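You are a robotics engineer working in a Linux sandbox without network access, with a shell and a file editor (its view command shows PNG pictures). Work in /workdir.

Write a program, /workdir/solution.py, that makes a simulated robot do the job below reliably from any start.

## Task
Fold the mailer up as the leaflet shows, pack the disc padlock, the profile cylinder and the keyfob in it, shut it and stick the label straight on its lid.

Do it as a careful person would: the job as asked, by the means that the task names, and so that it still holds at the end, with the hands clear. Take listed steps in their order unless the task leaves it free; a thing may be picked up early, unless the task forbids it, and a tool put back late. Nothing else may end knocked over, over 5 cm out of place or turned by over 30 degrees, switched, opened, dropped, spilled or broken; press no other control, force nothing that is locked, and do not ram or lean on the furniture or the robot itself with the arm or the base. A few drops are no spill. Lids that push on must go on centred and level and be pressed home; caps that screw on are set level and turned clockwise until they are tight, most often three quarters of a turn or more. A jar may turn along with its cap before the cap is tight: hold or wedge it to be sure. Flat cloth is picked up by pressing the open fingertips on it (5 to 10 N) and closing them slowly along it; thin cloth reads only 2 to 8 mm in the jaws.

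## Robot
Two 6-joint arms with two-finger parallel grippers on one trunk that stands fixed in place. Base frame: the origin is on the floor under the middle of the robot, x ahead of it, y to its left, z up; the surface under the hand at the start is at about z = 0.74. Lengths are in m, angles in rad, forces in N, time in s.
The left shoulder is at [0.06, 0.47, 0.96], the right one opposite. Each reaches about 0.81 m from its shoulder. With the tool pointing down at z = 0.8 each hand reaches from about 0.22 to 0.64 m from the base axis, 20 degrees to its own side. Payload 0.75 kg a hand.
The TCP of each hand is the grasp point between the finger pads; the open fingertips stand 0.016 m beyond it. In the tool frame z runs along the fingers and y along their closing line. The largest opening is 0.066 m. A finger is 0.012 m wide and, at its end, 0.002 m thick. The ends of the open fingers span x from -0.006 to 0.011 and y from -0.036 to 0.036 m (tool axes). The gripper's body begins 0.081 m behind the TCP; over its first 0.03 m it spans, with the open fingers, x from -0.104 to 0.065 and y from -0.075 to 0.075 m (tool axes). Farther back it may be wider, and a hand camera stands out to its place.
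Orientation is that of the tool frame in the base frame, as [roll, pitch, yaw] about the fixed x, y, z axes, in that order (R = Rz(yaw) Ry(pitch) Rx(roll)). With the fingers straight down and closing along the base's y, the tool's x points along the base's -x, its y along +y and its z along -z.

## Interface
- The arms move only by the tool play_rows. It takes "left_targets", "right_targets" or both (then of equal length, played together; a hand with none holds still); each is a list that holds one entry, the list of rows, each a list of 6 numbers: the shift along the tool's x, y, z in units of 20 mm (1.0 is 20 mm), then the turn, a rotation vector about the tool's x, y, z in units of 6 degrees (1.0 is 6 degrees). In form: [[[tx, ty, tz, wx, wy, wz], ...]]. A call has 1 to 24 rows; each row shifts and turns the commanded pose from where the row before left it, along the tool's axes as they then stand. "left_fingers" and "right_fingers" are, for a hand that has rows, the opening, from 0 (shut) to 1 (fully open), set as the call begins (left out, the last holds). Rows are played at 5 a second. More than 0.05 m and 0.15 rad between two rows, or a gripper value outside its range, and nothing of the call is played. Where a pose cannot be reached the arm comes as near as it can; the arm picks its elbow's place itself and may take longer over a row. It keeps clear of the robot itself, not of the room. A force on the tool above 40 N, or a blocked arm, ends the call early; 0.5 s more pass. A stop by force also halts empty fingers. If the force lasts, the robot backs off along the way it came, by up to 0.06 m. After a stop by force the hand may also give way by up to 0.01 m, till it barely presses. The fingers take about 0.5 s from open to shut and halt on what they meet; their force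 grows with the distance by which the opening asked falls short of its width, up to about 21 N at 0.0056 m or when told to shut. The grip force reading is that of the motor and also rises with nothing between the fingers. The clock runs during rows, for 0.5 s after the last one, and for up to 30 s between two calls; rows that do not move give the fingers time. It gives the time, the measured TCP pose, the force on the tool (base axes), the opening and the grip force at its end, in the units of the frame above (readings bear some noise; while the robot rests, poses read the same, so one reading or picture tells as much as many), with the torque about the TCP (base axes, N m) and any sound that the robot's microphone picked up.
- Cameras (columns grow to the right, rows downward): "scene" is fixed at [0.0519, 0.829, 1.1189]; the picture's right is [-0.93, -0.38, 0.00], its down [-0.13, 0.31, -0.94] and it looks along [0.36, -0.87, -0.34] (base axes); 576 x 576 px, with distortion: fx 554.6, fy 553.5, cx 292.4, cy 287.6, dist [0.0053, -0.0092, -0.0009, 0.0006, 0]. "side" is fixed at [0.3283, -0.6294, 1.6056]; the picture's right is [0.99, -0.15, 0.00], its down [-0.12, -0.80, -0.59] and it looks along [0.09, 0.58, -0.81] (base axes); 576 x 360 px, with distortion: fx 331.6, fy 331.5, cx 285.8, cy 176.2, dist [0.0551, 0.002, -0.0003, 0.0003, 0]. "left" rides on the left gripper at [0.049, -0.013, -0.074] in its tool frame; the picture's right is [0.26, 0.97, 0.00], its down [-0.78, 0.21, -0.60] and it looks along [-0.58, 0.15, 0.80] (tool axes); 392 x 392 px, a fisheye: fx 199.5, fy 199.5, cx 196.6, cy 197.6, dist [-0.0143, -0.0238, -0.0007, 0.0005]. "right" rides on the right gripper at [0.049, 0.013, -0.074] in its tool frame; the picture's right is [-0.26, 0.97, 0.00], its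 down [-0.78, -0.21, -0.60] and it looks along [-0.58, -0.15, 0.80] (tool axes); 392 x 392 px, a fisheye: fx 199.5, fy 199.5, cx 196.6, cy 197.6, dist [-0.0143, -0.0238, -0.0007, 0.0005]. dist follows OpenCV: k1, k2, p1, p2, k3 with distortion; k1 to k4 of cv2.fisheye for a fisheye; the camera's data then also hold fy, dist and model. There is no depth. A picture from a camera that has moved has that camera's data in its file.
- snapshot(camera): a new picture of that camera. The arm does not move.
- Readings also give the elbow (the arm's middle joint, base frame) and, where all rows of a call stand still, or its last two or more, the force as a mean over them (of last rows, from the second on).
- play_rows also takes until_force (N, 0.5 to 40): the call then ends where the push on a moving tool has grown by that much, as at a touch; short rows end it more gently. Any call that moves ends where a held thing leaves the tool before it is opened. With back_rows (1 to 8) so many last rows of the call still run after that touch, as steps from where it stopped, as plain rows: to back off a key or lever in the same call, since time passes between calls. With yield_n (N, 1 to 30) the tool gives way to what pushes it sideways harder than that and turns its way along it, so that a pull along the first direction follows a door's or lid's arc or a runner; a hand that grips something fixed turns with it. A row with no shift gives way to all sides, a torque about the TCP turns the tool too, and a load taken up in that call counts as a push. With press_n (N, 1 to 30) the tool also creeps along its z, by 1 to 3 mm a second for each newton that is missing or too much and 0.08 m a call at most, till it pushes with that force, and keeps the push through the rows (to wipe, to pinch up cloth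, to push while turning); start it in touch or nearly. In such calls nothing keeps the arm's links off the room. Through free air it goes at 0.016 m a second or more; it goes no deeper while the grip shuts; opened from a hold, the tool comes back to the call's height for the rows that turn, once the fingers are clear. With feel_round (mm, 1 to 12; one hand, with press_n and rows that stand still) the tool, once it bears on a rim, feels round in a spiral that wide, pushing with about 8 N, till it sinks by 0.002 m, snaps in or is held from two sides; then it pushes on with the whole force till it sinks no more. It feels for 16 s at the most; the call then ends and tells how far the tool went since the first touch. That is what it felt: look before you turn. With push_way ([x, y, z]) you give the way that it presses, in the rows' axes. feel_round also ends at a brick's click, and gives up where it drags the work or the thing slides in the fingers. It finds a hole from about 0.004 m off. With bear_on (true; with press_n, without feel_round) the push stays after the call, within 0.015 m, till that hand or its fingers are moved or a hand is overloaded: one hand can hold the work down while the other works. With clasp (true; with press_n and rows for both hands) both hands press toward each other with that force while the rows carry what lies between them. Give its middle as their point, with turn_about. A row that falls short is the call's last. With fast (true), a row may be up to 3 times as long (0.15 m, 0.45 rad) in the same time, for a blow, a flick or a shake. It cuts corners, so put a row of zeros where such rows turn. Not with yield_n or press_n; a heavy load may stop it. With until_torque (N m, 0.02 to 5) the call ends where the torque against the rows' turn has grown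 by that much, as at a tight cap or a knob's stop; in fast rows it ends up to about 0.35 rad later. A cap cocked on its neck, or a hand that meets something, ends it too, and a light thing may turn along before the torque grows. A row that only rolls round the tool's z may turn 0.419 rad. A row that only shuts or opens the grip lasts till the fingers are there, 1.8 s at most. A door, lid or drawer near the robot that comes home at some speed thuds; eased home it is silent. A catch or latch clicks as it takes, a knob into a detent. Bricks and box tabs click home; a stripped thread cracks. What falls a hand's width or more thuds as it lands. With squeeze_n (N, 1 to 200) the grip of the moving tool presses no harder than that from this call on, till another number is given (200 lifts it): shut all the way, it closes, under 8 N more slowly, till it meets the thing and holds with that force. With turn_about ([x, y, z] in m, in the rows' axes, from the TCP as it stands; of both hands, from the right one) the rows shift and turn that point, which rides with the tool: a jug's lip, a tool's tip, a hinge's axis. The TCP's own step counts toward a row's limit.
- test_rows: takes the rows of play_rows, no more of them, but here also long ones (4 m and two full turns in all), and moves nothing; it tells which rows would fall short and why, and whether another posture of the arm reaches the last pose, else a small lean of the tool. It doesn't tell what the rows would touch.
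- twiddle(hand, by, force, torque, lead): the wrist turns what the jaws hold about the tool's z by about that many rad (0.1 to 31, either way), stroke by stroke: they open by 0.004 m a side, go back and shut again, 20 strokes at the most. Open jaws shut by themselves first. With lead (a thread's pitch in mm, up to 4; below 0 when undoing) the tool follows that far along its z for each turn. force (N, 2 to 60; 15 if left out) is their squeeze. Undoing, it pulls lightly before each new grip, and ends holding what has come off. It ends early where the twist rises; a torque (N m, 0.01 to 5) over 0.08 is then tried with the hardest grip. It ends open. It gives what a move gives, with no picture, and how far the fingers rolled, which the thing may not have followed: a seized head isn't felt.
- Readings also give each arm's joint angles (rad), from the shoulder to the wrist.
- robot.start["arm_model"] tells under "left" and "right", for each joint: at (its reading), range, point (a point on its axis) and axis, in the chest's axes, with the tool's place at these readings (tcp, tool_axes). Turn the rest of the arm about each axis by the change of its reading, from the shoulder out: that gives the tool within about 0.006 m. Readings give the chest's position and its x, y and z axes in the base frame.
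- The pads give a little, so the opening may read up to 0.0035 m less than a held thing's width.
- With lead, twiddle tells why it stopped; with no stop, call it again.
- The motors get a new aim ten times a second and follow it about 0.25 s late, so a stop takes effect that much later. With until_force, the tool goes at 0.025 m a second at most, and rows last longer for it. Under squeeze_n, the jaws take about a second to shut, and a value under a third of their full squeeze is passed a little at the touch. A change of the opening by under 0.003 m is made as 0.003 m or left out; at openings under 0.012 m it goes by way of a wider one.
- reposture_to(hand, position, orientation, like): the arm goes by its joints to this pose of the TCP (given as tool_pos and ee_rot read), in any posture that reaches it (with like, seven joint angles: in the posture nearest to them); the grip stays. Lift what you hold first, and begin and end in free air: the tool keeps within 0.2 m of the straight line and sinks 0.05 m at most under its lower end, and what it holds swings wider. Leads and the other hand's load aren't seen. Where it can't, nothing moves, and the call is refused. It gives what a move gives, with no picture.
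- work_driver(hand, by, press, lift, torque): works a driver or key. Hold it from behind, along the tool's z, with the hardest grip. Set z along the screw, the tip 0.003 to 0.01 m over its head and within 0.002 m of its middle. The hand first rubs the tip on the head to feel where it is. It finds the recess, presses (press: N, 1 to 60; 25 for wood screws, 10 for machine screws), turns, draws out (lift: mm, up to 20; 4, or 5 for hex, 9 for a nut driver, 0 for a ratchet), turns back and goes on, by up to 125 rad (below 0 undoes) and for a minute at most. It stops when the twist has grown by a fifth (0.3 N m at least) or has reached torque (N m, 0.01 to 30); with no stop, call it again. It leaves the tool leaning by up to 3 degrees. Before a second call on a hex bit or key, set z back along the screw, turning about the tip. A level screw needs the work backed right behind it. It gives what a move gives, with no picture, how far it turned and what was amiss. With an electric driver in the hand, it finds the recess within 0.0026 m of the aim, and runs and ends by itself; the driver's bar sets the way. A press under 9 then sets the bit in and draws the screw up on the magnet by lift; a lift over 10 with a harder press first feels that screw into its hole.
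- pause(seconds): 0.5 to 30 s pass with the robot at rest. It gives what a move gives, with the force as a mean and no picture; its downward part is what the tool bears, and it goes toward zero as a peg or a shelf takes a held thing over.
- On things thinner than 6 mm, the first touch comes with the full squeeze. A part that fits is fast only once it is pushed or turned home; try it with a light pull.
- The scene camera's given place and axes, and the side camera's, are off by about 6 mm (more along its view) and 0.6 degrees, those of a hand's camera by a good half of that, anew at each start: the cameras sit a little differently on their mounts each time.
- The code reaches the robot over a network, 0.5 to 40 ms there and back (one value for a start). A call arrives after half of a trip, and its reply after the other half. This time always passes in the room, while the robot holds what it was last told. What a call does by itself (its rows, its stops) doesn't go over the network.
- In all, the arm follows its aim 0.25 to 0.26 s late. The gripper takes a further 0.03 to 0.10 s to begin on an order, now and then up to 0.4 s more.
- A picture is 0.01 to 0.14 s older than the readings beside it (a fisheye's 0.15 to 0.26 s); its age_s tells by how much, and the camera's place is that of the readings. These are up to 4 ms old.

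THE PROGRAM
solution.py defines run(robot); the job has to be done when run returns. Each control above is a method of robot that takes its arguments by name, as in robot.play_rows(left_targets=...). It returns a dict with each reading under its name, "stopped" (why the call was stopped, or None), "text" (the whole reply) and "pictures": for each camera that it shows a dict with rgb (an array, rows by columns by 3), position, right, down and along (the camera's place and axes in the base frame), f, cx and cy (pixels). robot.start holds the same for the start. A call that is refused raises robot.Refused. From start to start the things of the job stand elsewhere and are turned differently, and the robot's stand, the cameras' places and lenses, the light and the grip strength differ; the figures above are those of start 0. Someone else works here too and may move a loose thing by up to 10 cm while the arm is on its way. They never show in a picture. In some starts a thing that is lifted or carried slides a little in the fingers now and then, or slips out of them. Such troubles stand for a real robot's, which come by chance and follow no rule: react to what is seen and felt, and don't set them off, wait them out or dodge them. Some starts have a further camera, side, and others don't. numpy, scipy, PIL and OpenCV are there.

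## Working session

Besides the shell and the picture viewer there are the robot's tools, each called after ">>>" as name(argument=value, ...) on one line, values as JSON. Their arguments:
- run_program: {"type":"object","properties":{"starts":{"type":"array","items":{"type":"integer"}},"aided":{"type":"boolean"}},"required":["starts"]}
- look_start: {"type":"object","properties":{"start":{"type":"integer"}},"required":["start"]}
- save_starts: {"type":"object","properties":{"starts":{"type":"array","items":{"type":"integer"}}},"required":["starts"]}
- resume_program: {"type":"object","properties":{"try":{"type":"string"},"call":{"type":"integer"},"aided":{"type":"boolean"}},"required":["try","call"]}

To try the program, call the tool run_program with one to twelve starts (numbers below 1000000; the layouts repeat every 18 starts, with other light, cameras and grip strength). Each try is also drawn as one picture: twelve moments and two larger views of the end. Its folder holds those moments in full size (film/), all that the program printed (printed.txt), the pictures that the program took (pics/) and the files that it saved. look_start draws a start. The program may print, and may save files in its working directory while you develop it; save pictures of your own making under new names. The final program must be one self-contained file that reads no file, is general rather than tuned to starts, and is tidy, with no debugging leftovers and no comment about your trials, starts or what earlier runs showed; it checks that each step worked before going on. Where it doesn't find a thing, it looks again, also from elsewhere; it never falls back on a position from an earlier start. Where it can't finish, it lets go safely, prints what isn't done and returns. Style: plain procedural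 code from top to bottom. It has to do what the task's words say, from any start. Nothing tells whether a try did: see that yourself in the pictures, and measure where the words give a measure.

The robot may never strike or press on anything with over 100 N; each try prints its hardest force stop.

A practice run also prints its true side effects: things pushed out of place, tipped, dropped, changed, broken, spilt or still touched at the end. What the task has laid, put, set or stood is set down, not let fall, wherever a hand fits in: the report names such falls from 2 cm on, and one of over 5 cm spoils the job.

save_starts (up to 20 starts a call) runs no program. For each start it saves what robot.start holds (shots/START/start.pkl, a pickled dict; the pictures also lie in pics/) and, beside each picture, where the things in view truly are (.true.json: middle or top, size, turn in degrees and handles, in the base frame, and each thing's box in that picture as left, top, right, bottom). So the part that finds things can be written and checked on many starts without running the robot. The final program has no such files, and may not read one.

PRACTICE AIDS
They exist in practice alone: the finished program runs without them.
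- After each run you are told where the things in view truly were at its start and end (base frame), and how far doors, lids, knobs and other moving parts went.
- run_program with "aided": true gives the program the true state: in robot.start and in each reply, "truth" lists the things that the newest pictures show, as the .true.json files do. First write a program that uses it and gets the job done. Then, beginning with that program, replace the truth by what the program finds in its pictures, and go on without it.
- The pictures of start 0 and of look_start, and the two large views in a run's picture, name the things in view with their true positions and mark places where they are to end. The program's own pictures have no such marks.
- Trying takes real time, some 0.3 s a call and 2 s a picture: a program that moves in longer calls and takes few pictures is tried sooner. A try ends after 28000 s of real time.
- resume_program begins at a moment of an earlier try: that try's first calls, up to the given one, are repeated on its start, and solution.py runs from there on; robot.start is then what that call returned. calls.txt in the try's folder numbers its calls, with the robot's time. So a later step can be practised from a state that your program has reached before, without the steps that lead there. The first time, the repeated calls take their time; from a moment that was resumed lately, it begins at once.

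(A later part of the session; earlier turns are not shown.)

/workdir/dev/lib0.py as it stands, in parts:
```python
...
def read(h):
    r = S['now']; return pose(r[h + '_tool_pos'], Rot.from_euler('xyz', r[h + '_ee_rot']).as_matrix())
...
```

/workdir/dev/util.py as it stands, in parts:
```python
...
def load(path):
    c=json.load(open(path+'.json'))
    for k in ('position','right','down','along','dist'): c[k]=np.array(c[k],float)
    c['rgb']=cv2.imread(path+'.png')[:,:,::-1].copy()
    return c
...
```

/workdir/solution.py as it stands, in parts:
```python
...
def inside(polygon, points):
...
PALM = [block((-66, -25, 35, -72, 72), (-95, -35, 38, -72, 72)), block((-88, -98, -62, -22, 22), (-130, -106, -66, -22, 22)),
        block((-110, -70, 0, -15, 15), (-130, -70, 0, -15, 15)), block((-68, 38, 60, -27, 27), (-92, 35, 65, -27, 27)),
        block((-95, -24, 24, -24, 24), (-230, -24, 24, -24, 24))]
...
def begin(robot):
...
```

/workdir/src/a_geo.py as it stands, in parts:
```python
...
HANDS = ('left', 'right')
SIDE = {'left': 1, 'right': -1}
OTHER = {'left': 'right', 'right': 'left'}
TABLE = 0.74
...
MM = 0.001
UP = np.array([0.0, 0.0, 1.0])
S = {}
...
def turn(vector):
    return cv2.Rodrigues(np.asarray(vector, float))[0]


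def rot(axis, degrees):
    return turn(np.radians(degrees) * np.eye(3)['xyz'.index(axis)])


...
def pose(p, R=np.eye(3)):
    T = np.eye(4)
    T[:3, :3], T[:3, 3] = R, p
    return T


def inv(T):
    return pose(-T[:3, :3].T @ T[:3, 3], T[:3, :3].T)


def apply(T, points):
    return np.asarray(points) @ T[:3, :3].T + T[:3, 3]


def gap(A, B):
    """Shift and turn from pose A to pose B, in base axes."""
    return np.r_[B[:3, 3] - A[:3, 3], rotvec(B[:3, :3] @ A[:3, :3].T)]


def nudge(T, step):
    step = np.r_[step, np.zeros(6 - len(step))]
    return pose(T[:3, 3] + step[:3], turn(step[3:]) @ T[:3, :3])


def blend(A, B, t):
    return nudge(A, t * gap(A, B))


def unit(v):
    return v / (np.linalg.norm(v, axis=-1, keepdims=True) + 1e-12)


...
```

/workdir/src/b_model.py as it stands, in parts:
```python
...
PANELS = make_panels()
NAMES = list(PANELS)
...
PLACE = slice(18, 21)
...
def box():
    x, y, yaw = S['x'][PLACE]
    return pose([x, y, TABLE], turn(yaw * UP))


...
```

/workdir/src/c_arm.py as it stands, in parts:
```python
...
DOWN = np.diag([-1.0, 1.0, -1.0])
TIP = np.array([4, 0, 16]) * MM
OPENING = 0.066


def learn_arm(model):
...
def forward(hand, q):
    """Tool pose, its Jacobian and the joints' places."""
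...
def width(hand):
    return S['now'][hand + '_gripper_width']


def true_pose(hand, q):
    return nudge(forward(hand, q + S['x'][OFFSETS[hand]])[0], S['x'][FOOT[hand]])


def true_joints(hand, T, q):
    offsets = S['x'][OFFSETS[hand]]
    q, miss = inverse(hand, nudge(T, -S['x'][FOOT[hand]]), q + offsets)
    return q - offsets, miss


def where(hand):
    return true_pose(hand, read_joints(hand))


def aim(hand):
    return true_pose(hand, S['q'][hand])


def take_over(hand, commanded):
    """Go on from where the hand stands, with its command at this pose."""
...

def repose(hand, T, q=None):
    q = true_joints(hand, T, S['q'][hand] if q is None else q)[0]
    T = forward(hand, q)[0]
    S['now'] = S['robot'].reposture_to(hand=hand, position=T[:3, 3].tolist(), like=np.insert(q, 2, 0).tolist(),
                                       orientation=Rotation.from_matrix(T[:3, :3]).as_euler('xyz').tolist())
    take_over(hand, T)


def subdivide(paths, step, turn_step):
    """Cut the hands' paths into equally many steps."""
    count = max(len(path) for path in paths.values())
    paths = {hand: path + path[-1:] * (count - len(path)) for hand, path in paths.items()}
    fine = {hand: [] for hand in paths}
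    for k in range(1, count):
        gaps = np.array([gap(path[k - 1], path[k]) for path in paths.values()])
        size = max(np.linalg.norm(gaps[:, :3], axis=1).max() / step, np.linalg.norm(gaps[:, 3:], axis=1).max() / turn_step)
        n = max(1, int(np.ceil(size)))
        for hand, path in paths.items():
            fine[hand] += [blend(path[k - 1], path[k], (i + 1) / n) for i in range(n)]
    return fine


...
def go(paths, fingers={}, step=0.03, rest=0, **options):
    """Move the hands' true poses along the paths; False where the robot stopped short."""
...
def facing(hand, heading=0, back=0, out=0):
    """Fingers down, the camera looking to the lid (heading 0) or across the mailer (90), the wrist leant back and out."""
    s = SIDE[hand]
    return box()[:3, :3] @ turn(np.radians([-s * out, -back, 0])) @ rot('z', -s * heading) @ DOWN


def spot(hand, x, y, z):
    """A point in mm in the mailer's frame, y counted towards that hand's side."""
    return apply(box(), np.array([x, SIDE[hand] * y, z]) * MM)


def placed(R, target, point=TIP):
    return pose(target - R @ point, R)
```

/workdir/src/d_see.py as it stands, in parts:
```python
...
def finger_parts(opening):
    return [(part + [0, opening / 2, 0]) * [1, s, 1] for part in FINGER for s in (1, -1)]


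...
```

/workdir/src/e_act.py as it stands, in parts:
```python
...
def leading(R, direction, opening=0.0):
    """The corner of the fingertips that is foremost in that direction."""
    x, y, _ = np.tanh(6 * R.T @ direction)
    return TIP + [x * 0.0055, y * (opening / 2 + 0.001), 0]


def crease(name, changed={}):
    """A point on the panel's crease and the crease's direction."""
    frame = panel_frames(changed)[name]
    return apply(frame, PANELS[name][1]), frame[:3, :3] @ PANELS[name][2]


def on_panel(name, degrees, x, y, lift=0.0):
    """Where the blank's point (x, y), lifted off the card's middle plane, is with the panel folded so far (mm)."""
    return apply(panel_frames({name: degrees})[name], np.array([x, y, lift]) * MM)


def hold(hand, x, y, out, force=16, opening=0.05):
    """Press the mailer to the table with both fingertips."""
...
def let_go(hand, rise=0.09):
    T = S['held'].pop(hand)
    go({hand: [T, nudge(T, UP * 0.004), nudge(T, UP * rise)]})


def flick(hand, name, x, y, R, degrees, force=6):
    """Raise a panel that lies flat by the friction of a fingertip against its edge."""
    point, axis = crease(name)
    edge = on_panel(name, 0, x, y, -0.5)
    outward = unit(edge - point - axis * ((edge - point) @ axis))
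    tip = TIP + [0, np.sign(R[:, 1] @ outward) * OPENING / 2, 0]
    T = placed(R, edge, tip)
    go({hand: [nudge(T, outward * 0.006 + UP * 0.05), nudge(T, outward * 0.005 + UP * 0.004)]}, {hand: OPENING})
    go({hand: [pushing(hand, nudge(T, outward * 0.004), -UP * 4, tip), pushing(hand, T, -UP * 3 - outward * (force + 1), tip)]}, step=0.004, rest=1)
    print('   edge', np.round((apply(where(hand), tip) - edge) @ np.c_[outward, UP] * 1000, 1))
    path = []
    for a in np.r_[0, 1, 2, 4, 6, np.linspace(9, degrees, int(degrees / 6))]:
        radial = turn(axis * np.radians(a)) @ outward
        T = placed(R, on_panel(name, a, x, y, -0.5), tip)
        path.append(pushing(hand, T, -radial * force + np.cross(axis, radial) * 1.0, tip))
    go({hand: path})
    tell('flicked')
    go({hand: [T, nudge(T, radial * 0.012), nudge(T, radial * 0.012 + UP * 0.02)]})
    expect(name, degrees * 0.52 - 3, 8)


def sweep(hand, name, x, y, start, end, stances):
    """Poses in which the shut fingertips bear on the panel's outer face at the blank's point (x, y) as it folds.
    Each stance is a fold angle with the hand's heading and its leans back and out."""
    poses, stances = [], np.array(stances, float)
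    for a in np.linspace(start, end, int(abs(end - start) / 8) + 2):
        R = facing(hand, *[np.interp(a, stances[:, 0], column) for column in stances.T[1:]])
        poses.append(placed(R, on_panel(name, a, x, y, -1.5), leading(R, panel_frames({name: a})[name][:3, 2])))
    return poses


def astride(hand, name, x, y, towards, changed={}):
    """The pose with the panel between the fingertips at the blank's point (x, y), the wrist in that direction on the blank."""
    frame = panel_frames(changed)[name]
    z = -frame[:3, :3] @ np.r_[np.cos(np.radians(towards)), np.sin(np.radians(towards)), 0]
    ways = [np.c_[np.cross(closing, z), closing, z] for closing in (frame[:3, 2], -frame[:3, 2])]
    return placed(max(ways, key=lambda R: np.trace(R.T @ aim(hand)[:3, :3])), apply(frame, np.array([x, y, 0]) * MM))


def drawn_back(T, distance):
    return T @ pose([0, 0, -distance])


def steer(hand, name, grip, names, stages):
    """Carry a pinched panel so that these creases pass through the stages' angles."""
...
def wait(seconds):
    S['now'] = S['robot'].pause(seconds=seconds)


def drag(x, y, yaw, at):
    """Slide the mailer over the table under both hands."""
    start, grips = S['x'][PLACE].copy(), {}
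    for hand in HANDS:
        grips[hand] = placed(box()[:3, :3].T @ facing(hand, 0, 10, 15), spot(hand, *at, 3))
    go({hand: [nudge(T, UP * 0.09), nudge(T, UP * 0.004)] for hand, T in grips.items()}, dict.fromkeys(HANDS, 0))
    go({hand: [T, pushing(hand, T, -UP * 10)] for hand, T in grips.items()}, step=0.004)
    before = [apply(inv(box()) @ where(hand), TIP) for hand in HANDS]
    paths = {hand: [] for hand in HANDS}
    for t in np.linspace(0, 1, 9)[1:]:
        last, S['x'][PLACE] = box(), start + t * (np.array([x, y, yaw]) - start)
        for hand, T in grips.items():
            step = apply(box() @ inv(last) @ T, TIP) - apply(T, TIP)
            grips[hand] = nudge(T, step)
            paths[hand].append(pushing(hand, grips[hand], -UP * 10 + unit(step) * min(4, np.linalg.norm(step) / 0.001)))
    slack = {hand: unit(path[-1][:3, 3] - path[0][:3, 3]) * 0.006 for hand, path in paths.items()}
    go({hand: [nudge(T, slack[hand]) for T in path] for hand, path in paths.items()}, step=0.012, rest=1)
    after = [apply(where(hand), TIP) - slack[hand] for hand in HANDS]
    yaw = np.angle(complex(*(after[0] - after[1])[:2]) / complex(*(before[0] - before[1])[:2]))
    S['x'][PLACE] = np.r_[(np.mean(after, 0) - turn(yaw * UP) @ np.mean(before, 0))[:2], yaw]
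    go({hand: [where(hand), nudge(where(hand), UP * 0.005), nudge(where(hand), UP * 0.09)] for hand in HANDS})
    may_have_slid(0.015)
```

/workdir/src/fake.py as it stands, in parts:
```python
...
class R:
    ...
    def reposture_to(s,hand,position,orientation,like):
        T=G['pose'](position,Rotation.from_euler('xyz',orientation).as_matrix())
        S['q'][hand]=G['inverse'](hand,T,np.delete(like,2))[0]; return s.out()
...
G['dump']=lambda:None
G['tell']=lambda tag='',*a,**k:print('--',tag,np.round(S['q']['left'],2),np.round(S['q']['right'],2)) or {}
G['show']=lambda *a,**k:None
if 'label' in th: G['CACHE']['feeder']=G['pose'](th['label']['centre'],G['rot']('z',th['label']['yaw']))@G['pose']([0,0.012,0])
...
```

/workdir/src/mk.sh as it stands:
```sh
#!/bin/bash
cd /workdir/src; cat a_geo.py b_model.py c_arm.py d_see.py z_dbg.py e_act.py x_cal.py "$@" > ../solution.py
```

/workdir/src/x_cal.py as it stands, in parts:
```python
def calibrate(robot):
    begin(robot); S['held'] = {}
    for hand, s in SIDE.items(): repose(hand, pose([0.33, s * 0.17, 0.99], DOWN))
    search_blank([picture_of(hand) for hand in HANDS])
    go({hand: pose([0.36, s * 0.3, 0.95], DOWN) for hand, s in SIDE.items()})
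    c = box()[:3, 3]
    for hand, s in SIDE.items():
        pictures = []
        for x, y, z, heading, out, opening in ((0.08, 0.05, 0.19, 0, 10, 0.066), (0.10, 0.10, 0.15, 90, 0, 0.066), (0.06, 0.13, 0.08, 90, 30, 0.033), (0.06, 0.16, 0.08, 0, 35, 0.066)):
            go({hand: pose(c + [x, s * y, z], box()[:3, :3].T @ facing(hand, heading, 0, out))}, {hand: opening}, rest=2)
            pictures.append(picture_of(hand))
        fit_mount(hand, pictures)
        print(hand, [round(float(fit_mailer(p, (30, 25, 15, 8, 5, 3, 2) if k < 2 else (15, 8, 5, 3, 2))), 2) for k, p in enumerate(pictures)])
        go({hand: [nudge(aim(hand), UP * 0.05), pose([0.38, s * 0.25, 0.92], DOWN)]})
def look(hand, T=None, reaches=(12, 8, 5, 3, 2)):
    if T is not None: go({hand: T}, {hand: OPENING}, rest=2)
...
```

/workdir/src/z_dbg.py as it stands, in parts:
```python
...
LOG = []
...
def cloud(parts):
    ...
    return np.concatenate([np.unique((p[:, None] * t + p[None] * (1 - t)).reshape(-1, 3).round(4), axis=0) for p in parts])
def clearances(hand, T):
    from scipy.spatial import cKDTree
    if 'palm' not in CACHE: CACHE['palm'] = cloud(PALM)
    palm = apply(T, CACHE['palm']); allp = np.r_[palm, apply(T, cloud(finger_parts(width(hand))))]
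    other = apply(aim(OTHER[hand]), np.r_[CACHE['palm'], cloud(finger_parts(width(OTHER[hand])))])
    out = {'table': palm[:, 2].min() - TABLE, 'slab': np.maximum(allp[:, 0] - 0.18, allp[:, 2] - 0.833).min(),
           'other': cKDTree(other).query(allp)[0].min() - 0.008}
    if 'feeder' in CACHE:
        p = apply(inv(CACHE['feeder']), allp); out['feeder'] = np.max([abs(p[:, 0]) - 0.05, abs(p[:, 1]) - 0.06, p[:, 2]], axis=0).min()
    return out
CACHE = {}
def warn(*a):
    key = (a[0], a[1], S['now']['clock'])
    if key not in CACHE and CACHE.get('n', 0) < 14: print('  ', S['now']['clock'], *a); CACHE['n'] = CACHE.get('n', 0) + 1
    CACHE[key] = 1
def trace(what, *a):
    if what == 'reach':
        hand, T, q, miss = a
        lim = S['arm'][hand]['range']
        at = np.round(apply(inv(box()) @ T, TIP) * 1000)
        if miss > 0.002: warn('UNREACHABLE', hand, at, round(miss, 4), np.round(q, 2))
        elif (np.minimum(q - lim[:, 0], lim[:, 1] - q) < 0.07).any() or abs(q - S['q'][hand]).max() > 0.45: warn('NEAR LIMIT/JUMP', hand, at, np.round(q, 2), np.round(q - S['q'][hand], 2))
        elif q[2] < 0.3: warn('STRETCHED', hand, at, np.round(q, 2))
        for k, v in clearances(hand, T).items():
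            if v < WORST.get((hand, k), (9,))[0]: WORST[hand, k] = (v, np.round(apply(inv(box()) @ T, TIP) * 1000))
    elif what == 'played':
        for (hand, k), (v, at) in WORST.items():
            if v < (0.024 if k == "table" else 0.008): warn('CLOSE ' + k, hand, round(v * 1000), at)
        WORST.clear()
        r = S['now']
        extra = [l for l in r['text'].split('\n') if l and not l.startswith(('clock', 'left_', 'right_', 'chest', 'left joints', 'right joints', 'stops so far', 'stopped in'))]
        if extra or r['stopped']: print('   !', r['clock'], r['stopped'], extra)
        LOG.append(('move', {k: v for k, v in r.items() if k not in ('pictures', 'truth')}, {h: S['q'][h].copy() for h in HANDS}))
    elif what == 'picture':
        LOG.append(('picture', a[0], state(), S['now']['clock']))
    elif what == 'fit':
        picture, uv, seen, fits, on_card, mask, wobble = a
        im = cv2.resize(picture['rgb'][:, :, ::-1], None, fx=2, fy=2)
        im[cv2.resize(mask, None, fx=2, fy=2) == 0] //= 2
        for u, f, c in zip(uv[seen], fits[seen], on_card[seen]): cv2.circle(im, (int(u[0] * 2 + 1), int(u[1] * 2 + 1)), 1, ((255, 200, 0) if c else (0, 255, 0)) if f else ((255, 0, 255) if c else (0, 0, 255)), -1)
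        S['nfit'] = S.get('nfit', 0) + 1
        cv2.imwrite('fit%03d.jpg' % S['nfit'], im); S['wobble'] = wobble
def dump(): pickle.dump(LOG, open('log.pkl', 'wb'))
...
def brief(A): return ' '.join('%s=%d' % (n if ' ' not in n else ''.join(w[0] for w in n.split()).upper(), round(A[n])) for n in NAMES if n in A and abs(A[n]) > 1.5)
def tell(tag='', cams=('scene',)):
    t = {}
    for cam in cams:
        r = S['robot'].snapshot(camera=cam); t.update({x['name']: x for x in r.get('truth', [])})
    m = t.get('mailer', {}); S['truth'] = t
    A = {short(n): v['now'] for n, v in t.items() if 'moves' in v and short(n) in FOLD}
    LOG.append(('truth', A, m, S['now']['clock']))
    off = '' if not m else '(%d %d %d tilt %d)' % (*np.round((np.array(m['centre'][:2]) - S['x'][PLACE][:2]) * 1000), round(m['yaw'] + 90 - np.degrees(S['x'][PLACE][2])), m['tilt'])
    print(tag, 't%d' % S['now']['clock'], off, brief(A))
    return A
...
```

```bash
cd /workdir/src; python3 - <<'E'
s=open('z_dbg.py').read()
s=s.replace("""    return out
CACHE = {}""","""    tips = np.r_[palm, apply(T, (lambda c: c[c[:, 2] < -0.012])(cloud(finger_parts(width(hand) if 'open' not in CACHE else CACHE['open'].get(hand, width(hand))))))]
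    frames = _panel_frames()
    for name in NAMES:
        n = name
        while n and n not in MOVING: n = PANELS[n][0]
        if n or abs(frames[name][2, 2]) > 0.99 and frames[name][2, 3] < TABLE + 0.01: continue
        p = apply(inv(frames[name]), tips); p = p[abs(p[:, 2]) < 0.012]
        if len(p):
            o = (PANELS[name][3] * 1000).astype(np.float32)
            out[name] = min(np.hypot(max(0, -cv2.pointPolygonTest(o, (float(a[0] * 1000), float(a[1] * 1000)), True)) / 1000, a[2]) for a in p[::2]) + 0.001
    return out
CACHE = {}
MOVING = set()
_panel_frames, _expect, _pushing = panel_frames, expect, pushing
def panel_frames(changed={}):
    MOVING.update(changed); return _panel_frames(changed)
def expect(name, degrees, spread):
    MOVING.discard(name); _expect(name, degrees, spread)
def pushing(hand, T, force, point=TIP):
    return T if 'FAKE' in globals() else _pushing(hand, T, force, point)""")
s=s.replace("        for k, v in clearances(hand, T).items():","        for k, v in (clearances(hand, T) if 'FAKE' in globals() else {}).items():")
s=s.replace("CACHE.get('n', 0) < 14","CACHE.get('n', 0) < 40").replace("key = (a[0], a[1], S['now']['clock'])","key = (a[0], a[1], S['now']['clock'] // 8)")
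s=s.replace("def tell(tag='', cams=('scene',)):","def tell(tag='', cams=('scene', 'left', 'right')):")
s=s.replace("    LOG.append(('truth', A, m,","""    if 'centre' in m:
        B = pose(m['centre'], rot('z', m['yaw'] + 90))
        for wall, sg in (('back', 1), ('front', -1)):
            for n, v in t.items():
                if wall not in A and n.endswith(wall + ' ear'):
                    c = apply(inv(B), v['centre']) * 1000; e = np.radians(v['now'])
                    A[wall] = np.degrees(np.arctan2(c[2], sg * c[0] - 61.5) - np.arctan2(29.2 * np.sin(e), 34.5))
    LOG.append(('truth', A, m,""")
open('z_dbg.py','w').write(s)
s=open('e_act.py').read()
a=s.index("def sweep("); b=s.index("def astride(")
s=s[:a]+'''def between(stages, step=8):
    """The stages' rows with others in between, so that no number changes by more than the step."""
    stages = np.array(stages, float)
    return np.concatenate([stages[:1]] + [np.linspace(a, b, int(abs(b - a).max() / step) + 2)[1:] for a, b in zip(stages, stages[1:])])


def finger_towards(R, direction, opening):
    """The tip of the finger that stands on that side."""
    return TIP + [0, np.sign(R[:, 1] @ direction) * opening / 2, 0]


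def against(name, changed, x, y, depth, R, tip, slant):
    """The pose in which a finger bears on the panel's outer face: with its tip so far (mm) from the edge's point (x, y),
    or, where the finger's face leans over the panel, with that face on the edge."""
    frame = panel_frames(changed)[name]
    point, axis = crease(name, changed)
    edge = apply(frame, np.array([x, y, -1.5]) * MM)
    radial, face = (unit(v - axis * (v @ axis)) for v in (edge - point, R @ rot('x', slant * np.sign(tip[1])) @ -UP))
    return placed(R, edge - depth * MM * (face if face @ frame[:3, 2] > 0 else radial), tip)


def insist(hand, T, limit=0.012):
    """Make up for what the card's spring holds the hand back by."""
    lead = np.zeros(3)
    for _ in range(2):
        lead += gap(where(hand), T)[:3]
        go({hand: nudge(T, lead * min(1, limit / np.linalg.norm(lead)))}, rest=1)


def close_in(hand, T, opening):
    """Narrow the jaws in small steps while the hand goes to the pose."""
    start, wide = aim(hand), width(hand)
    for t in np.linspace(0, 1, int(np.ceil((wide - opening) / 0.009)) + 1)[1:]:
        go({hand: blend(start, T, t)}, {hand: wide + t * (opening - wide)})


'''+s[b:]
s=s.replace('''    path = []
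    for a, b in zip(np.array(stages[:-1]), np.array(stages[1:])):
        for degrees in np.linspace(a, b, int(abs(b - a).max() / 6) + 2)[1:]:
            path.append(panel_frames(dict(zip(names, degrees)))[name] @ grip)
    return go({hand: path})''','''    return go({hand: [panel_frames(dict(zip(names, degrees)))[name] @ grip for degrees in between(stages, 6)[1:]]})''')
s=s.replace("def drag(x, y, yaw, at):","def drag(x, y, yaw, at, stance=(0, 10, 15)):").replace("facing(hand, 0, 10, 15)","facing(hand, *stance)")
s=s.replace("    print('   edge', np.round((apply(where(hand), tip) - edge) @ np.c_[outward, UP] * 1000, 1))\n","").replace("    tell('flicked')\n","")
a=s.index("def flick("); b=s.index("def between(")
s=s[:a]+'''def flick(hand, name, x, y, R, shares, degrees, force=6):
    """Raise a panel that lies flat by the friction of a fingertip against its edge; the creases share the turn."""
    point, axis = crease(name)
    flat = dict.fromkeys(shares, 0)
    edge = on_panel(name, flat, x, y, -0.5)
    outward = unit(edge - point - axis * ((edge - point) @ axis))
    tip = finger_towards(R, outward, OPENING)
    T = placed(R, edge, tip)
    go({hand: [nudge(T, outward * 0.006 + UP * 0.05), nudge(T, outward * 0.005 + UP * 0.004)]}, {hand: OPENING})
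    go({hand: [pushing(hand, nudge(T, outward * 0.004), -UP * 4, tip), pushing(hand, T, -UP * 3 - outward * (force + 1), tip)]}, step=0.004, rest=1)
    path = []
    for a in np.r_[0, 1, 2, 4, 6, np.linspace(9, degrees, int(degrees / 6))]:
        radial = turn(axis * np.radians(a)) @ outward
        T = placed(R, on_panel(name, {n: share * a for n, share in shares.items()}, x, y, -0.5), tip)
        path.append(pushing(hand, T, -radial * force + np.cross(axis, radial) * 1.0, tip))
    go({hand: path})
    go({hand: [T, nudge(T, radial * 0.012), nudge(T, radial * 0.012 + UP * 0.02)]})
    for n, share in shares.items():
        expect(n, share * degrees * 0.52 - 3, 8)


'''+s[b:]
s=s.replace('''def on_panel(name, degrees, x, y, lift=0.0):''','''def on_panel(name, changed, x, y, lift=0.0):''').replace("panel_frames({name: degrees})[name], np.array([x, y, lift])","panel_frames(changed)[name], np.array([x, y, lift])")
open('e_act.py','w').write(s)
E
cat > f_fold.py <<'E'


# ---------------------------------------------------------------- folding

def raise_back_wall():
    hold('right', 165, 50, 35)
    flick('left', 'left wing', 200, 150.6, facing('left', 0, 0, 18), {'left wing': 1}, 90)
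    let_go('right')
    hold('right', -20, 60, 30)
    go({'left': [placed(facing('left', -90, 0, 35), spot('left', 190, 160, 110)),
                 placed(facing('left', -170, 0, 40), spot('left', 200, 160, 85))]}, {'left': 0.034})
    T = astride('left', 'left wing', 195, 125, 88, {'left wing': 50})
    go({'left': [drawn_back(T, 0.05), T]}, step=0.015)
    go({'left': T}, {'left': 0}, rest=3)
    grip = inv(panel_frames({'left wing': 50})['left wing']) @ T
    names = ('back', 'left wing')
    steer('left', 'left wing', grip, names, [(0, 50), (40, 35), (88, 15), (44, 25)])
    let_go('right')
    hold('right', -10, 168, 42)
    steer('left', 'left wing', grip, names, [(44, 25), (90, 10), (120, -5), (152, -15)])
    wait(20)
    steer('left', 'left wing', grip, names, [(152, -15), (120, -5), (92, 10)])
    go({'left': aim('left')}, {'left': 0.04}, rest=2)
    go({'left': drawn_back(aim('left'), 0.07)})
    expect('back', 88, 4), expect('lid', 2, 3), expect('left wing', 12, 5)
    for side in HANDS:
        expect(side + ' back ear', -8, 4)
    let_go('right')
    go({'left': [placed(facing('left', -60, 0, 45), spot('left', 20, 230, 130)), placed(facing('left', 0, 10, 20), spot('left', -10, 230, 130))]})


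def raise_front_wall():
    hold('left', -12, 55, 30)
    go({'right': placed(facing('right', 90, 10, 20), spot('right', -90, 60, 110))})
    flick('right', 'front', -128.5, -25, facing('right', 90, 10, 20), {'front': 1}, 85); tell('flicked')
    let_go('left')
    hold('left', -5, 168, 42)
    path = []
    for degrees, back in between([(30, 15), (90, 18), (158, 30)]):
        R = facing('right', 90, back, 20)
        tip = finger_towards(R, -box()[:3, 0], 0.03)
        path.append(against('front', {'front': degrees}, -128.5, 30, 12, R, leading(R, -UP) * [1, 0, 0] + tip * [0, 1, 1], 6))
    go({'right': [nudge(path[0], UP * 0.05 - box()[:3, 0] * 0.004), nudge(path[0], -box()[:3, 0] * 0.004)]}, {'right': 0.03})
    go({'right': path}); insist('right', path[-1]); tell('over'); wait(10)
    go({'right': path[::-2][:6] + [nudge(path[::-2][5], UP * 0.06)]})
    expect('front', 88, 4)
    for side in HANDS:
        expect(side + ' front ear', -8, 4)


def fold_front_ear(hand):
    name, s = hand + ' front ear', SIDE[hand]
    R = facing(hand, 90, 0, 8)
    tip = finger_towards(R, box()[:3, 0], 0.048)
    path = []
    for degrees, in between([(-32,), (125,)], 12):
        push = panel_frames({name: degrees})[name][:3, 2]
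        path.append(placed(R, on_panel(name, {name: degrees}, -108, s * 140, -1.5), tip + leading(R, push) * [1, 0, 0] - TIP * [1, 0, 0]))
    go({hand: [nudge(path[0], UP * 0.05), path[0]]}, {hand: 0.048})
    go({hand: path}); tell('125')
    T = placed(R, on_panel('front', {}, -108, s * 72, 3))
    close_in(hand, T, 0.01); tell('pinched')
    go({hand: [nudge(T, UP * 0.04)]}, {hand: 0.016})
    expect(name, 90, 6)


def fold_back_ear(hand):
    name, s = hand + ' back ear', SIDE[hand]
    path = []
    for degrees, z, heading, back, out in between([(-25, 35, 120, 0, 52), (45, 30, 140, 8, 45), (90, 22, 170, 22, 30), (135, 18, 180, 28, 12), (170, 18, 180, 28, 0)], 12):
        R = facing(hand, heading, back, out)
        push = panel_frames({name: degrees})[name][:3, 2]
        path.append(placed(R, on_panel(name, {name: degrees}, 61.5 + z, s * 146, -1.5), leading(R, push)))
    go({hand: [placed(facing(hand, 90, 0, 30), spot(hand, 0, 210, 100)), drawn_back(path[0], 0.05), path[0]]}, {hand: 0})
    go({hand: path}); insist(hand, path[-1]); tell('over'); wait(2)
    go({hand: [path[-2], path[-3], drawn_back(path[-3], 0.08), placed(facing(hand, 135, 20, 20), spot(hand, -20, 140, 120))]})
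    expect(name, 90, 6)


def roll_side(hand):
    s = SIDE[hand]
    outer, top, inner = (hand + name for name in (' outer wall', ' wall top', ' inner wall'))
    flick(hand, inner, 0, s * 243, facing(hand, 0, 0, 18), {outer: 0.5, top: 0.25, inner: 0.25}, 90); tell('flicked')
    path, opening = [], 0.048
    for a, b, back, out in between([(12, 14, 5, 32), (40, 45, 15, 32), (60, 75, 25, 32), (80, 90, 25, 30), (91, 95, 25, 25)]):
        R = facing(hand, 0, back, out)
        tip = finger_towards(R, -s * box()[:3, 1], opening + 0.002)
        path.append(against(inner, {outer: a, top: b / 2, inner: b / 2}, 5, s * 243, 30, R, tip, 23))
    go({hand: [nudge(path[0], UP * 0.06 + s * box()[:3, 1] * 0.006), nudge(path[0], s * box()[:3, 1] * 0.006)]}, {hand: opening})
    go({hand: path[:len(path) // 2]}); tell('half')
    go({hand: path[len(path) // 2:]}); tell('level')
    R = facing(hand, 0, 25, 0)
    outside = finger_towards(R, s * box()[:3, 1], opening)
    go({hand: [placed(R, spot(hand, 5, 105, 42), outside), placed(R, spot(hand, 10, 105, 28), outside)]}, step=0.012); tell('down')
    T = placed(R, spot(hand, 10, 100, 24))
    close_in(hand, T, 0.016); tell('near')
    go({hand: T}, {hand: 0}, rest=3); tell('shut'); print(width(hand))
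    go({hand: T}, {hand: 0.022}, rest=1)
    go({hand: drawn_back(T, 0.09)}); tell('open')
    for name in (outer, top, inner):
        expect(name, 90, 3)
E
cat > x11.py <<'E'
def view(hand, x=-10, y=200, z=110, reaches=(12, 8, 5, 3, 2)):
    look(hand, placed(facing(hand, 90, 0, 10), spot(hand, x, y, z)), reaches)
def shift(x, y, at, stance, X=-10):
    for _ in range(3):
        drag(x, y, 0, at, stance)
        view('left', X, 190, 150, (25, 15, 8, 5, 3, 2)); view('right', X, 190, 110); tell('looked')
        if (abs(S['x'][PLACE] - [x, y, 0]) < [0.01, 0.015, 0.09]).all(): break
def run(robot):
    calibrate(robot)
    shift(0.305, 0.03, (95, 125), (0, 10, 15), 110)
    raise_back_wall(); tell('back wall')
    shift(0.385, 0.055, (0, 140), (0, 22, 20))
    raise_front_wall(); tell('front wall')
    let_go('left')
    view('left'); view('right')
    shift(0.33, 0.045, (0, 170), (0, 15, 20))
    for hand in HANDS:
        hold(OTHER[hand], -5, 168, 30)
        fold_front_ear(hand); tell('front ear')
        fold_back_ear(hand); tell('back ear')
        view(hand)
        let_go(OTHER[hand])
    hold('right', -5, 140, 25)
    roll_side('left')
    view('left')
    dump()
E
sed -i 's/e_act.py x_cal.py/e_act.py f_fold.py x_cal.py/' mk.sh
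sed -i "s/print('--',tag,np.round(S\['q'\]\['left'\],2),np.round(S\['q'\]\['right'\],2))/print('--',tag)/; s/^G\['show'\]/G['look']=lambda hand,T=None,*a:T is not None and G['go']({hand:T},{hand:0.066})\nG['show']/" fake.py
./mk.sh x11.py; time python3 fake.py 12
```

```text
left [1.0, 1.0, 1.0, 1.0]
right [1.0, 1.0, 1.0, 1.0]
-- looked
   88.1 CLOSE table left 17 [-52. 124.  72.]
   111.8 CLOSE table left 21 [ 18. 125. 128.]
-- back wall
   120.0 NEAR LIMIT/JUMP left [  0. 140.  36.] [ 0.93  0.29  2.36 -1.83  0.1   2.73] [ 0.    0.1   0.01 -0.95 -0.03  0.96]
   120.0 UNREACHABLE left [  0. 140.   7.] 0.0341 [ 0.93  0.4   2.36 -2.48  0.16  3.05]
   120.0 NEAR LIMIT/JUMP right [  -3. -148.   94.] [ 0.94  0.19  2.28  0.96  0.07 -0.55] [ 0.03  0.   -0.02 -0.48 -0.04  0.6 ]
   125.8 CLOSE left wing left 4 [  0. 141.   5.]
   128.7 NEAR LIMIT/JUMP left [  6. 146.   2.] [ 0.67  0.47  2.19 -3.05  0.02  3.05] [0. 0. 0. 0. 0. 0.]
   128.7 UNREACHABLE left [  6. 146.  36.] 0.0025 [ 0.67  0.37  2.2  -3.05 -0.07  3.05]
-- looked
   138.1 CLOSE lid left 5 [-12.  50.  96.]
   138.1 CLOSE tuck left 4 [-12.  78. 106.]
   138.1 CLOSE left wing left 2 [-12.  50.  67.]
-- flicked
   150.6 CLOSE other left -6 [-12.  50.  67.]
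   150.6 CLOSE lid left 5 [-12.  50.   6.]
   150.6 CLOSE tuck left 5 [-12.  50.  96.]
   150.6 CLOSE left wing left 2 [-12.  50.  10.]
   152.5 CLOSE left wing left 2 [-10.  79.  96.]
   155.3 CLOSE slab right 6 [-106.   34.   28.]
-- over
-- front wall
   178.8 UNREACHABLE left [ -2. 174.  95.] 0.0031 [ 0.52  0.19  2.15 -2.7  -0.47  3.05]
   178.8 NEAR LIMIT/JUMP left [ -0. 170.  36.] [ 0.55  0.35  2.2  -2.42 -0.24  3.01] [-0.    0.08  0.01  0.19  0.07 -0.04]
   186.5 CLOSE left wing left 1 [ 46. 180.   3.]
   186.5 NEAR LIMIT/JUMP left [ -6. 169.  36.] [ 0.71  0.26  2.37 -2.31 -0.12  3.04] [ 0.   -0.1   0.   -0.92 -0.03  0.92]
   186.5 UNREACHABLE left [ -6. 169.  65.] 0.0368 [ 0.71  0.17  2.36 -2.69 -0.21  3.05]
-- looked
   197.4 NEAR LIMIT/JUMP left [-50. 165. 129.] [ 0.81  0.05  2.14 -2.99 -0.84  2.28] [ 0.07  0.01  0.03 -0.01  0.04  0.08]
   199.3 CLOSE slab left -8 [-110.  128.   48.]
   202.8 CLOSE slab left -1 [-110.  128.   48.]
-- 125
   202.8 NEAR LIMIT/JUMP left [-55.  81.  48.] [ 0.98  0.4   1.96 -3.02 -0.68  2.45] [ 0.01  0.   -0.01 -0.   -0.    0.01]
-- pinched
-- front ear
   210.5 NEAR LIMIT/JUMP left [18. 94. 24.] [ 0.88  0.43  2.24  0.22 -0.14 -2.36] [ 0.08  0.01 -0.05  0.58  0.09 -0.57]
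   210.5 UNREACHABLE left [15. 84. 21.] 0.0271 [ 0.95  0.45  2.19  1.18 -0.14 -3.05]
   215.8 CLOSE slab left 4 [15. 84. 21.]
   215.8 CLOSE lid left 7 [48. 56. 17.]
   215.8 CLOSE left wing left 3 [ 22. 108.  26.]
   215.8 CLOSE front left 7 [48. 56. 17.]
   215.8 CLOSE left front ear left 1 [18. 76. 19.]
   217.1 UNREACHABLE left [45. 60. 16.] 0.0105 [ 1.05  0.63  1.78  2.37 -0.62 -3.05]
   220.8 CLOSE front left 1 [46. 59. 16.]
   220.8 CLOSE lid left 1 [46. 59. 16.]
   220.8 CLOSE left front ear left 2 [47. 58. 17.]
   224.5 CLOSE front left 1 [45. 60. 16.]
   224.5 CLOSE lid left 1 [46. 59. 16.]
   224.5 CLOSE left front ear left 2 [47. 58. 17.]
-- over
-- back ear
-- 125
-- pinched
-- front ear
-- over
-- back ear
-- flicked
-- half
-- level
-- down
-- near
-- shut
0.0
-- open
calls 132 time 319.4
real	0m15.228s
user	0m14.097s
sys	0m0.193s
```

```bash
cd /workdir/src; python3 - <<'E'
s=open('c_arm.py').read()
a=s.index("def repose("); b=s.index("def subdivide(")
s=s[:a]+'''def repose(hand, q):
    T = forward(hand, q)[0]
    trace('repose', hand, q)
    S['now'] = S['robot'].reposture_to(hand=hand, position=T[:3, 3].tolist(), like=np.insert(q, 2, 0).tolist(),
                                       orientation=Rotation.from_matrix(T[:3, :3]).as_euler('xyz').tolist())
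    take_over(hand, T)


def posture(hand, T, bend=1):
    """Joint angles for a pose, with the wrist bent down (1) or up (-1)."""
    found = []
    for twist in (-2, 0, 2):
        for roll in (-2, 0, 2):
            q, miss = true_joints(hand, T, np.array([0.6, 0.5, 1.7, twist, 0.8 * bend, roll]))
            found.append((round(miss, 3), q[4] * bend < 0, tuple(q)))
    return np.array(min(found)[2])


def travel(hand, T, bend=1):
    """Go to a pose in free air by the joints; where the wrist has far to turn, it does so high up beside the mailer."""
    q, now = posture(hand, T, bend), S['q'][hand]
    if abs(q - now)[3:].max() > 0.8:
        repose(hand, np.r_[ASIDE, now[3:]])
        repose(hand, np.r_[ASIDE, q[3:]])
    repose(hand, q)


'''+s[b:]
s=s.replace("OPENING = 0.066\n","OPENING = 0.066\nASIDE = np.array([0.55, 0.05, 1.65])\n")
open('c_arm.py','w').write(s)
s=open('x_cal.py').read()
s=s.replace("repose(hand, pose([0.33, s * 0.17, 0.99], DOWN))","repose(hand, posture(hand, pose([0.33, s * 0.17, 0.99], DOWN)))")
open('x_cal.py','w').write(s)
s=open('z_dbg.py').read()
a=s.index("def clearances("); b=s.index("CACHE = {}")
s=s[:a]+'''def panel_distance(name, frame, points):
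    p = apply(inv(frame), points); p = p[abs(p[:, 2]) < 0.03]
    if not len(p): return 0.03
    o = PANELS[name][3]; e = np.roll(o, -1, 0) - o; d = p[:, None, :2] - o
    t = np.clip((d * e).sum(2) / (e * e).sum(1), 0, 1)
    d = np.where(inside(o, p[:, :2]), 0, np.linalg.norm(d - t[..., None] * e, axis=2).min(1))
    return np.hypot(d, p[:, 2]).min() - 0.0015
def clearances(hand, T, opening=None):
    from scipy.spatial import cKDTree
    if 'palm' not in CACHE: CACHE['palm'] = cloud(PALM)
    def fingers(w):
        k = round(w, 3)
        if k not in CACHE: CACHE[k] = cloud(finger_parts(w))
        return CACHE[k]
    f = fingers(width(hand) if opening is None else opening)
    palm = apply(T, CACHE['palm']); allp = np.r_[palm, apply(T, f)]
    key = ('tree', S['q'][OTHER[hand]].tobytes())
    if key not in CACHE: CACHE[key] = cKDTree(apply(aim(OTHER[hand]), np.r_[CACHE['palm'], fingers(width(OTHER[hand]))]))
    out = {'table': palm[:, 2].min() - TABLE, 'slab': np.maximum(allp[:, 0] - 0.18, allp[:, 2] - 0.833).min(),
           'other': CACHE[key].query(allp[::3], distance_upper_bound=0.05)[0].min() - 0.008,
           'feeder': np.max([0.37 - allp[:, 0], allp[:, 1] + 0.21, allp[:, 2] - 0.815], axis=0).min()}
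    tips = np.r_[palm, apply(T, f[f[:, 2] < -0.012])]
    frames = _panel_frames()
    for name in NAMES:
        n = name
        while n and n not in MOVING: n = PANELS[n][0]
        if n or abs(frames[name][2, 2]) > 0.99 and frames[name][2, 3] < TABLE + 0.01: continue
        out[name] = panel_distance(name, frames[name], tips)
    return out
'''+s[b:]
s=s.replace("    elif what == 'played':","""        elif abs(q[4]) < 0.15: warn('SINGULAR', hand, at, np.round(q, 2))
    elif what == 'repose' and 'FAKE' in globals():
        hand, q = a
        for t in np.linspace(0, 1, 12):
            T = true_pose(hand, S['q'][hand] + t * (q - S['q'][hand]))
            for k, v in clearances(hand, T).items():
                if v < 0.02: warn('REPOSE ' + k, hand, round(v * 1000), np.round(apply(inv(box()) @ T, TIP) * 1000))
    elif what == 'played':""")
s=s.replace("""        elif q[2] < 0.3: warn('STRETCHED', hand, at, np.round(q, 2))
""","""        elif q[2] < 0.3: warn('STRETCHED', hand, at, np.round(q, 2))
        elif abs(q[4]) < 0.15: warn('SINGULAR', hand, at, np.round(q, 2))
""").replace("""        elif abs(q[4]) < 0.15: warn('SINGULAR', hand, at, np.round(q, 2))
    elif what == 'repose'""","    elif what == 'repose'")
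s=s.replace("S['now']['clock'] // 8","S['now']['clock'] // 20").replace("0.024 if k","0.02 if k")
open('z_dbg.py','w').write(s)
E
cat > ../dev/plan.py <<'E'
"""stance search helpers"""
import pickle, numpy as np, itertools
exec(open('/workdir/solution.py').read()); FAKE=True
class R_: start=pickle.load(open('/workdir/shots/12/start.pkl','rb'))
begin(R_)
def wrist(hand,T):
    """analytic-ish: canonical joints without limits"""
    arm=S['arm'][hand]; keep=arm['range'].copy(); arm['range'][3:]=[-20,20]
    q,miss=true_joints(hand,T,CACHE.get('seed',np.array([0.6,0.5,1.7,0.3,0.8,0])))
    if miss>1e-3: q,miss=true_joints(hand,T,np.array([0.6,0.5,1.7,1.3,-0.8,0]))
    arm['range'][:]=keep
    if q[4]<0: q=q+[0,0,0,np.pi,-2*q[4],np.pi]
    q[3:]=(q[3:]+np.pi)%(2*np.pi)-np.pi
    if miss<1e-3: CACHE['seed']=q
    return q,miss
def flip(q):
    q=q+[0,0,0,np.pi,-2*q[4],np.pi]; q[3:]=(q[3:]+np.pi)%(2*np.pi)-np.pi; return q
def dp(layers,w=0.004):
    """layers: lists of (stance,q,score); maximise the sum of scores with smooth joints"""
    cost=-np.array([c[2] for c in layers[0]]); back=[]
    for A,B in zip(layers,layers[1:]):
        qa=np.array([c[1][3:] for c in A]); qb=np.array([c[1][3:] for c in B]); sa=np.array([c[0] for c in A]); sb=np.array([c[0] for c in B])
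        dq=abs(qb[:,None]-qa[None]); ds=abs(sb[:,None]-sa[None]); ds[...,0]=np.minimum(ds[...,0],360-ds[...,0])
        t=cost[None]+w*(dq**2).sum(2)+w*(np.radians(ds)**2).sum(2)*2+1e3*(dq.max(2)>0.9)+1e3*(np.sign([c[1][4] for c in B])[:,None]!=np.sign([c[1][4] for c in A])[None])
        back.append(t.argmin(1)); cost=t.min(1)-np.array([c[2] for c in B])
    i=cost.argmin(); out=[layers[-1][i]]
    for L,b in zip(layers[-2::-1],back[::-1]): i=b[i]; out.append(L[i])
    return out[::-1],cost.min()
E
cat > ../dev/p_ear.py <<'E'
import sys; exec(open('/workdir/dev/plan.py').read())
hand=sys.argv[1]; s=SIDE[hand]; S['x'][PLACE]=[0.38,0.085,0]
for n,a in {'back':87,'lid':2,'front':88,'left wing':12,hand+' front ear':92}.items(): expect(n,a,1)
name=hand+' back ear'; layers=[]
for th,z in ((-25,32),(5,32),(35,30),(60,26),(85,22),(110,20),(135,18),(155,18),(170,18)):
    L=[]; fr=_panel_frames({name:th})[name]; MOVING.clear(); MOVING.add(name)
    for h,b,o in itertools.product(range(-180,180,20),range(-14,50,7),range(-24,65,8)):
        if th<40 and o<30 or th>130 and (b<14 or o>32): continue
        R=facing(hand,h,b,o); T=placed(R,apply(fr,np.array([61.5+z,s*146,-1.5])*MM),leading(R,fr[:3,2]))
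        c=clearances(hand,T,0); c['table']-=0.012; c.pop('other'); m=min(c.values())
        if m<0.005: continue
        f=apply(inv(fr)@T,CACHE[0]); ins=inside(PANELS[name][3],f[:,:2]); pen=(f[ins,2].max()+0.0015) if ins.any() else 0
        if pen>(0.002 if th>100 else 0.012): continue
        q,miss=wrist(hand,T)
        if miss>1e-3 or q[2]<0.45: continue
        for q in (q,flip(q)):
            if abs(q[3:]).max()<2.8 and abs(q[4])>0.25: L.append(((h,b,o),q,-0.3*max(0,0.018-m)**2/0.018-0.02*max(0,0.45-abs(q[4]))-0.1*max(pen,0),m,min(c,key=c.get),pen))
    layers.append(L); print(th,len(L),flush=True) if not L else 0
path,c=dp(layers); print(hand,c)
for p in path: print(p[0],np.round(p[1][3:],2),round(p[3]*1000),p[4],round(p[5]*1000))
E
./mk.sh x11.py; cd ../dev; (time python3 p_ear.py left > l.txt 2>&1 &  python3 p_ear.py right > r.txt 2>&1; wait); cat l.txt r.txt
```

```text
left 1000.0434998370423
(80, 0, 56) [ 1.33  1.   -2.24] 22 table 11
(80, 0, 56) [ 1.37  0.99 -2.32] 21 table 5
(80, 0, 56) [ 1.43  0.97 -2.4 ] 14 table 0
(80, 7, 40) [ 1.43  0.6  -2.31] 10 left wing 0
(80, 7, 32) [ 1.2   0.46 -1.99] 8 left wing 0
(80, 7, 24) [ 0.74  0.41 -1.45] 12 left front ear 0
(140, 28, 0) [-0.83  0.53 -0.83] 8 left front ear 1
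(160, 28, 0) [-0.81  0.54 -1.21] 11 front 0
(-180, 42, 0) [-1.38  0.6  -0.96] 5 front 0
right 0.03503502121481485
(100, -14, 48) [ 1.06  1.02 -1.85] 18 right wing 8
(100, -14, 48) [ 1.11  0.98 -1.94] 16 right wing 3
(100, 0, 40) [ 1.09  0.61 -1.96] 16 right wing 2
(100, 0, 32) [ 0.77  0.6  -1.59] 8 right wing 0
(100, 0, 24) [ 0.45  0.69 -1.24] 14 right wing 0
(80, 7, 24) [ 0.32  0.56 -0.75] 8 right wing 0
(140, 28, 0) [-0.55  0.94 -1.05] 8 right front ear 1
(160, 28, 0) [-0.53  0.98 -1.43] 11 front 0
(-180, 42, 0) [-0.88  0.92 -1.47] 5 front 0
real	0m28.984s
user	0m27.878s
sys	0m0.129s
```

```bash
cd /workdir/dev; sed -i 's/if th<40 and o<30 or th>130 and (b<14 or o>32): continue/if o<30 or not 0<=h<=160: continue/; s/range(-180,180,20),range(-14,50,7),range(-24,65,8)/range(0,170,10),range(-15,45,5),range(30,61,5)/; s/(-25,32),(5,32),(35,30),(60,26),(85,22),(110,20),(135,18),(155,18),(170,18)/(-25,32),(5,32),(35,30),(60,28),(85,26),(110,24),(135,22),(155,21),(170,20)/' p_ear.py;  (python3 p_ear.py left > l.txt 2>&1 &  python3 p_ear.py right > r.txt 2>&1; wait); cat l.txt r.txt
```

```text
170 0
Traceback (most recent call last):
  File "/workdir/dev/p_ear.py", line 19, in <module>
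    path,c=dp(layers); print(hand,c)
           ~~^^^^^^^^
  File "<string>", line 23, in dp
ValueError: operands could not be broadcast together with shapes (0,1) (1,2,3) 
170 0
Traceback (most recent call last):
  File "/workdir/dev/p_ear.py", line 19, in <module>
    path,c=dp(layers); print(hand,c)
           ~~^^^^^^^^
  File "<string>", line 23, in dp
ValueError: operands could not be broadcast together with shapes (0,1) (1,4,3) 
```

```bash
cd /workdir/dev; cat > p_ear2.py <<'E'
import sys; exec(open('/workdir/dev/plan.py').read())
hand='left'; s=SIDE[hand]; S['x'][PLACE]=[0.38,0.085,0]; name=hand+' back ear'
for fe,front,r,z,th in ((92,88,46,20,168),(-8,88,46,20,168),(-8,88,36,16,168),(-8,88,30,14,168),(0,0,46,16,168)):
    for n,a in {'back':87,'lid':2,'front':front,'left wing':12,hand+' front ear':fe}.items(): expect(n,a,1)
    L=[]; fr=_panel_frames({name:th})[name]; MOVING.clear(); MOVING.add(name)
    for h,b,o in itertools.product(range(-180,180,15),range(15,56,5),range(-30,61,10)):
        R=facing(hand,h,b,o); T=placed(R,apply(fr,np.array([61.5+z,s*(100+r),-1.5])*MM),leading(R,fr[:3,2]))
        c=clearances(hand,T,0); c['table']-=0.008; c.pop('other'); c.pop('slab'); m=min(c.values())
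        f=apply(inv(fr)@T,CACHE[0]); ins=inside(PANELS[name][3],f[:,:2]); pen=(f[ins,2].max()+0.0015) if ins.any() else 0
        if pen<0.002: L.append((round(m*1000),h,b,o,min(c,key=c.get)))
    L.sort(reverse=True); print(fe,front,r,z,L[:5]); print('    out>=30',[l for l in L if l[3]>=30][:3])
E
python3 p_ear2.py
```

```text
92 88 46 20 [(8, -90, 20, 0, 'lid'), (6, -180, 30, 0, 'front'), (5, 165, 30, 0, 'front'), (5, 150, 30, 10, 'lid'), (5, -150, 30, -10, 'lid')]
    out>=30 [(1, 90, 20, 50, 'left front ear'), (1, 75, 25, 50, 'left front ear'), (1, 75, 20, 30, 'left front ear')]
-8 88 46 20 [(8, -90, 20, 0, 'lid'), (6, 90, 25, 50, 'front'), (6, -180, 30, 0, 'front'), (5, 165, 30, 0, 'front'), (5, -150, 30, -10, 'lid')]
    out>=30 [(6, 90, 25, 50, 'front'), (4, 75, 25, 50, 'left wing'), (3, 165, 40, 30, 'front')]
-8 88 36 16 [(7, -90, 25, 40, 'left wing'), (6, 90, 25, 40, 'left wing'), (6, -180, 45, 0, 'front'), (5, 90, 25, 50, 'left wing'), (4, -30, 30, 40, 'left front ear')]
    out>=30 [(7, -90, 25, 40, 'left wing'), (6, 90, 25, 40, 'left wing'), (5, 90, 25, 50, 'left wing')]
-8 88 30 14 [(6, 90, 25, 40, 'left wing'), (6, -90, 25, 40, 'table'), (5, 75, 25, 30, 'left wing'), (5, -15, 25, 40, 'table'), (5, -105, 25, 30, 'left wing')]
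    out>=30 [(6, 90, 25, 40, 'left wing'), (6, -90, 25, 40, 'table'), (5, 75, 25, 30, 'left wing')]
0 0 46 16 [(22, 150, 40, 10, 'table'), (22, 150, 40, 0, 'lid'), (22, -150, 40, -10, 'table'), (21, -180, 40, 0, 'table'), (20, 30, 45, 10, 'table')]
    out>=30 [(10, 165, 35, 30, 'table'), (10, 75, 25, 30, 'left wing'), (10, 60, 30, 40, 'left wing')]
```

```bash
cd /workdir/dev; sed -i "s/if o<30 or not 0<=h<=160: continue/if th<40 and o<30 or th>130 and b<20: continue/; s/range(0,170,10),range(-15,45,5),range(30,61,5)/range(0,181,15),range(-14,50,7),range(-8,61,8)/; s/(-25,32),(5,32),(35,30),(60,28),(85,26),(110,24),(135,22),(155,21),(170,20)/(-25,32),(5,32),(35,30),(60,28),(80,26),(100,24),(120,22),(138,20),(155,18),(170,18)/; s/'front':88/'front':0/; s/front ear':92/front ear':0/; s/c\['table'\]-=0.012/c['table']-=0.008/" p_ear.py;  (python3 p_ear.py left > l.txt 2>&1 &  python3 p_ear.py right > r.txt 2>&1; wait); cat l.txt r.txt
```

```text
left 0.008834367787580495
(75, 0, 56) [-1.82 -1.    0.99] 25 table 11
(75, 0, 56) [-1.78 -0.99  0.92] 25 table 4
(75, 7, 56) [-1.54 -0.91  0.63] 18 table 1
(75, 14, 48) [-1.31 -0.71  0.46] 16 left wing 0
(75, 14, 48) [-1.25 -0.69  0.44] 23 left wing 0
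(60, 21, 48) [-0.92 -0.7   0.42] 19 left wing 0
(45, 28, 40) [-0.53 -0.54  0.4 ] 16 left wing 0
(45, 35, 40) [-0.24 -0.64  0.15] 15 table 0
(45, 35, 40) [-0.25 -0.61  0.17] 12 table 0
(45, 35, 40) [-0.28 -0.58  0.19] 8 left wing 0
right 0.01662265268980046
(75, -7, 48) [ 1.11  0.88 -1.51] 20 right wing 9
(75, -7, 48) [ 1.17  0.84 -1.59] 17 right wing 4
(90, 7, 32) [ 0.79  0.46 -1.5 ] 12 right wing 5
(90, 7, 24) [ 0.39  0.53 -1.05] 14 right wing 3
(90, 7, 16) [ 0.12  0.69 -0.77] 8 right wing 2
(90, 21, 16) [-0.33  0.49 -0.32] 8 right wing 1
(90, 28, 16) [-0.63  0.47 -0.01] 15 right wing 0
(90, 35, 8) [-0.79  0.69  0.1 ] 21 right wing 0
(90, 42, 0) [-0.89  0.91  0.11] 25 table 0
(90, 42, 0) [-0.87  0.92  0.07] 14 lid 0
```

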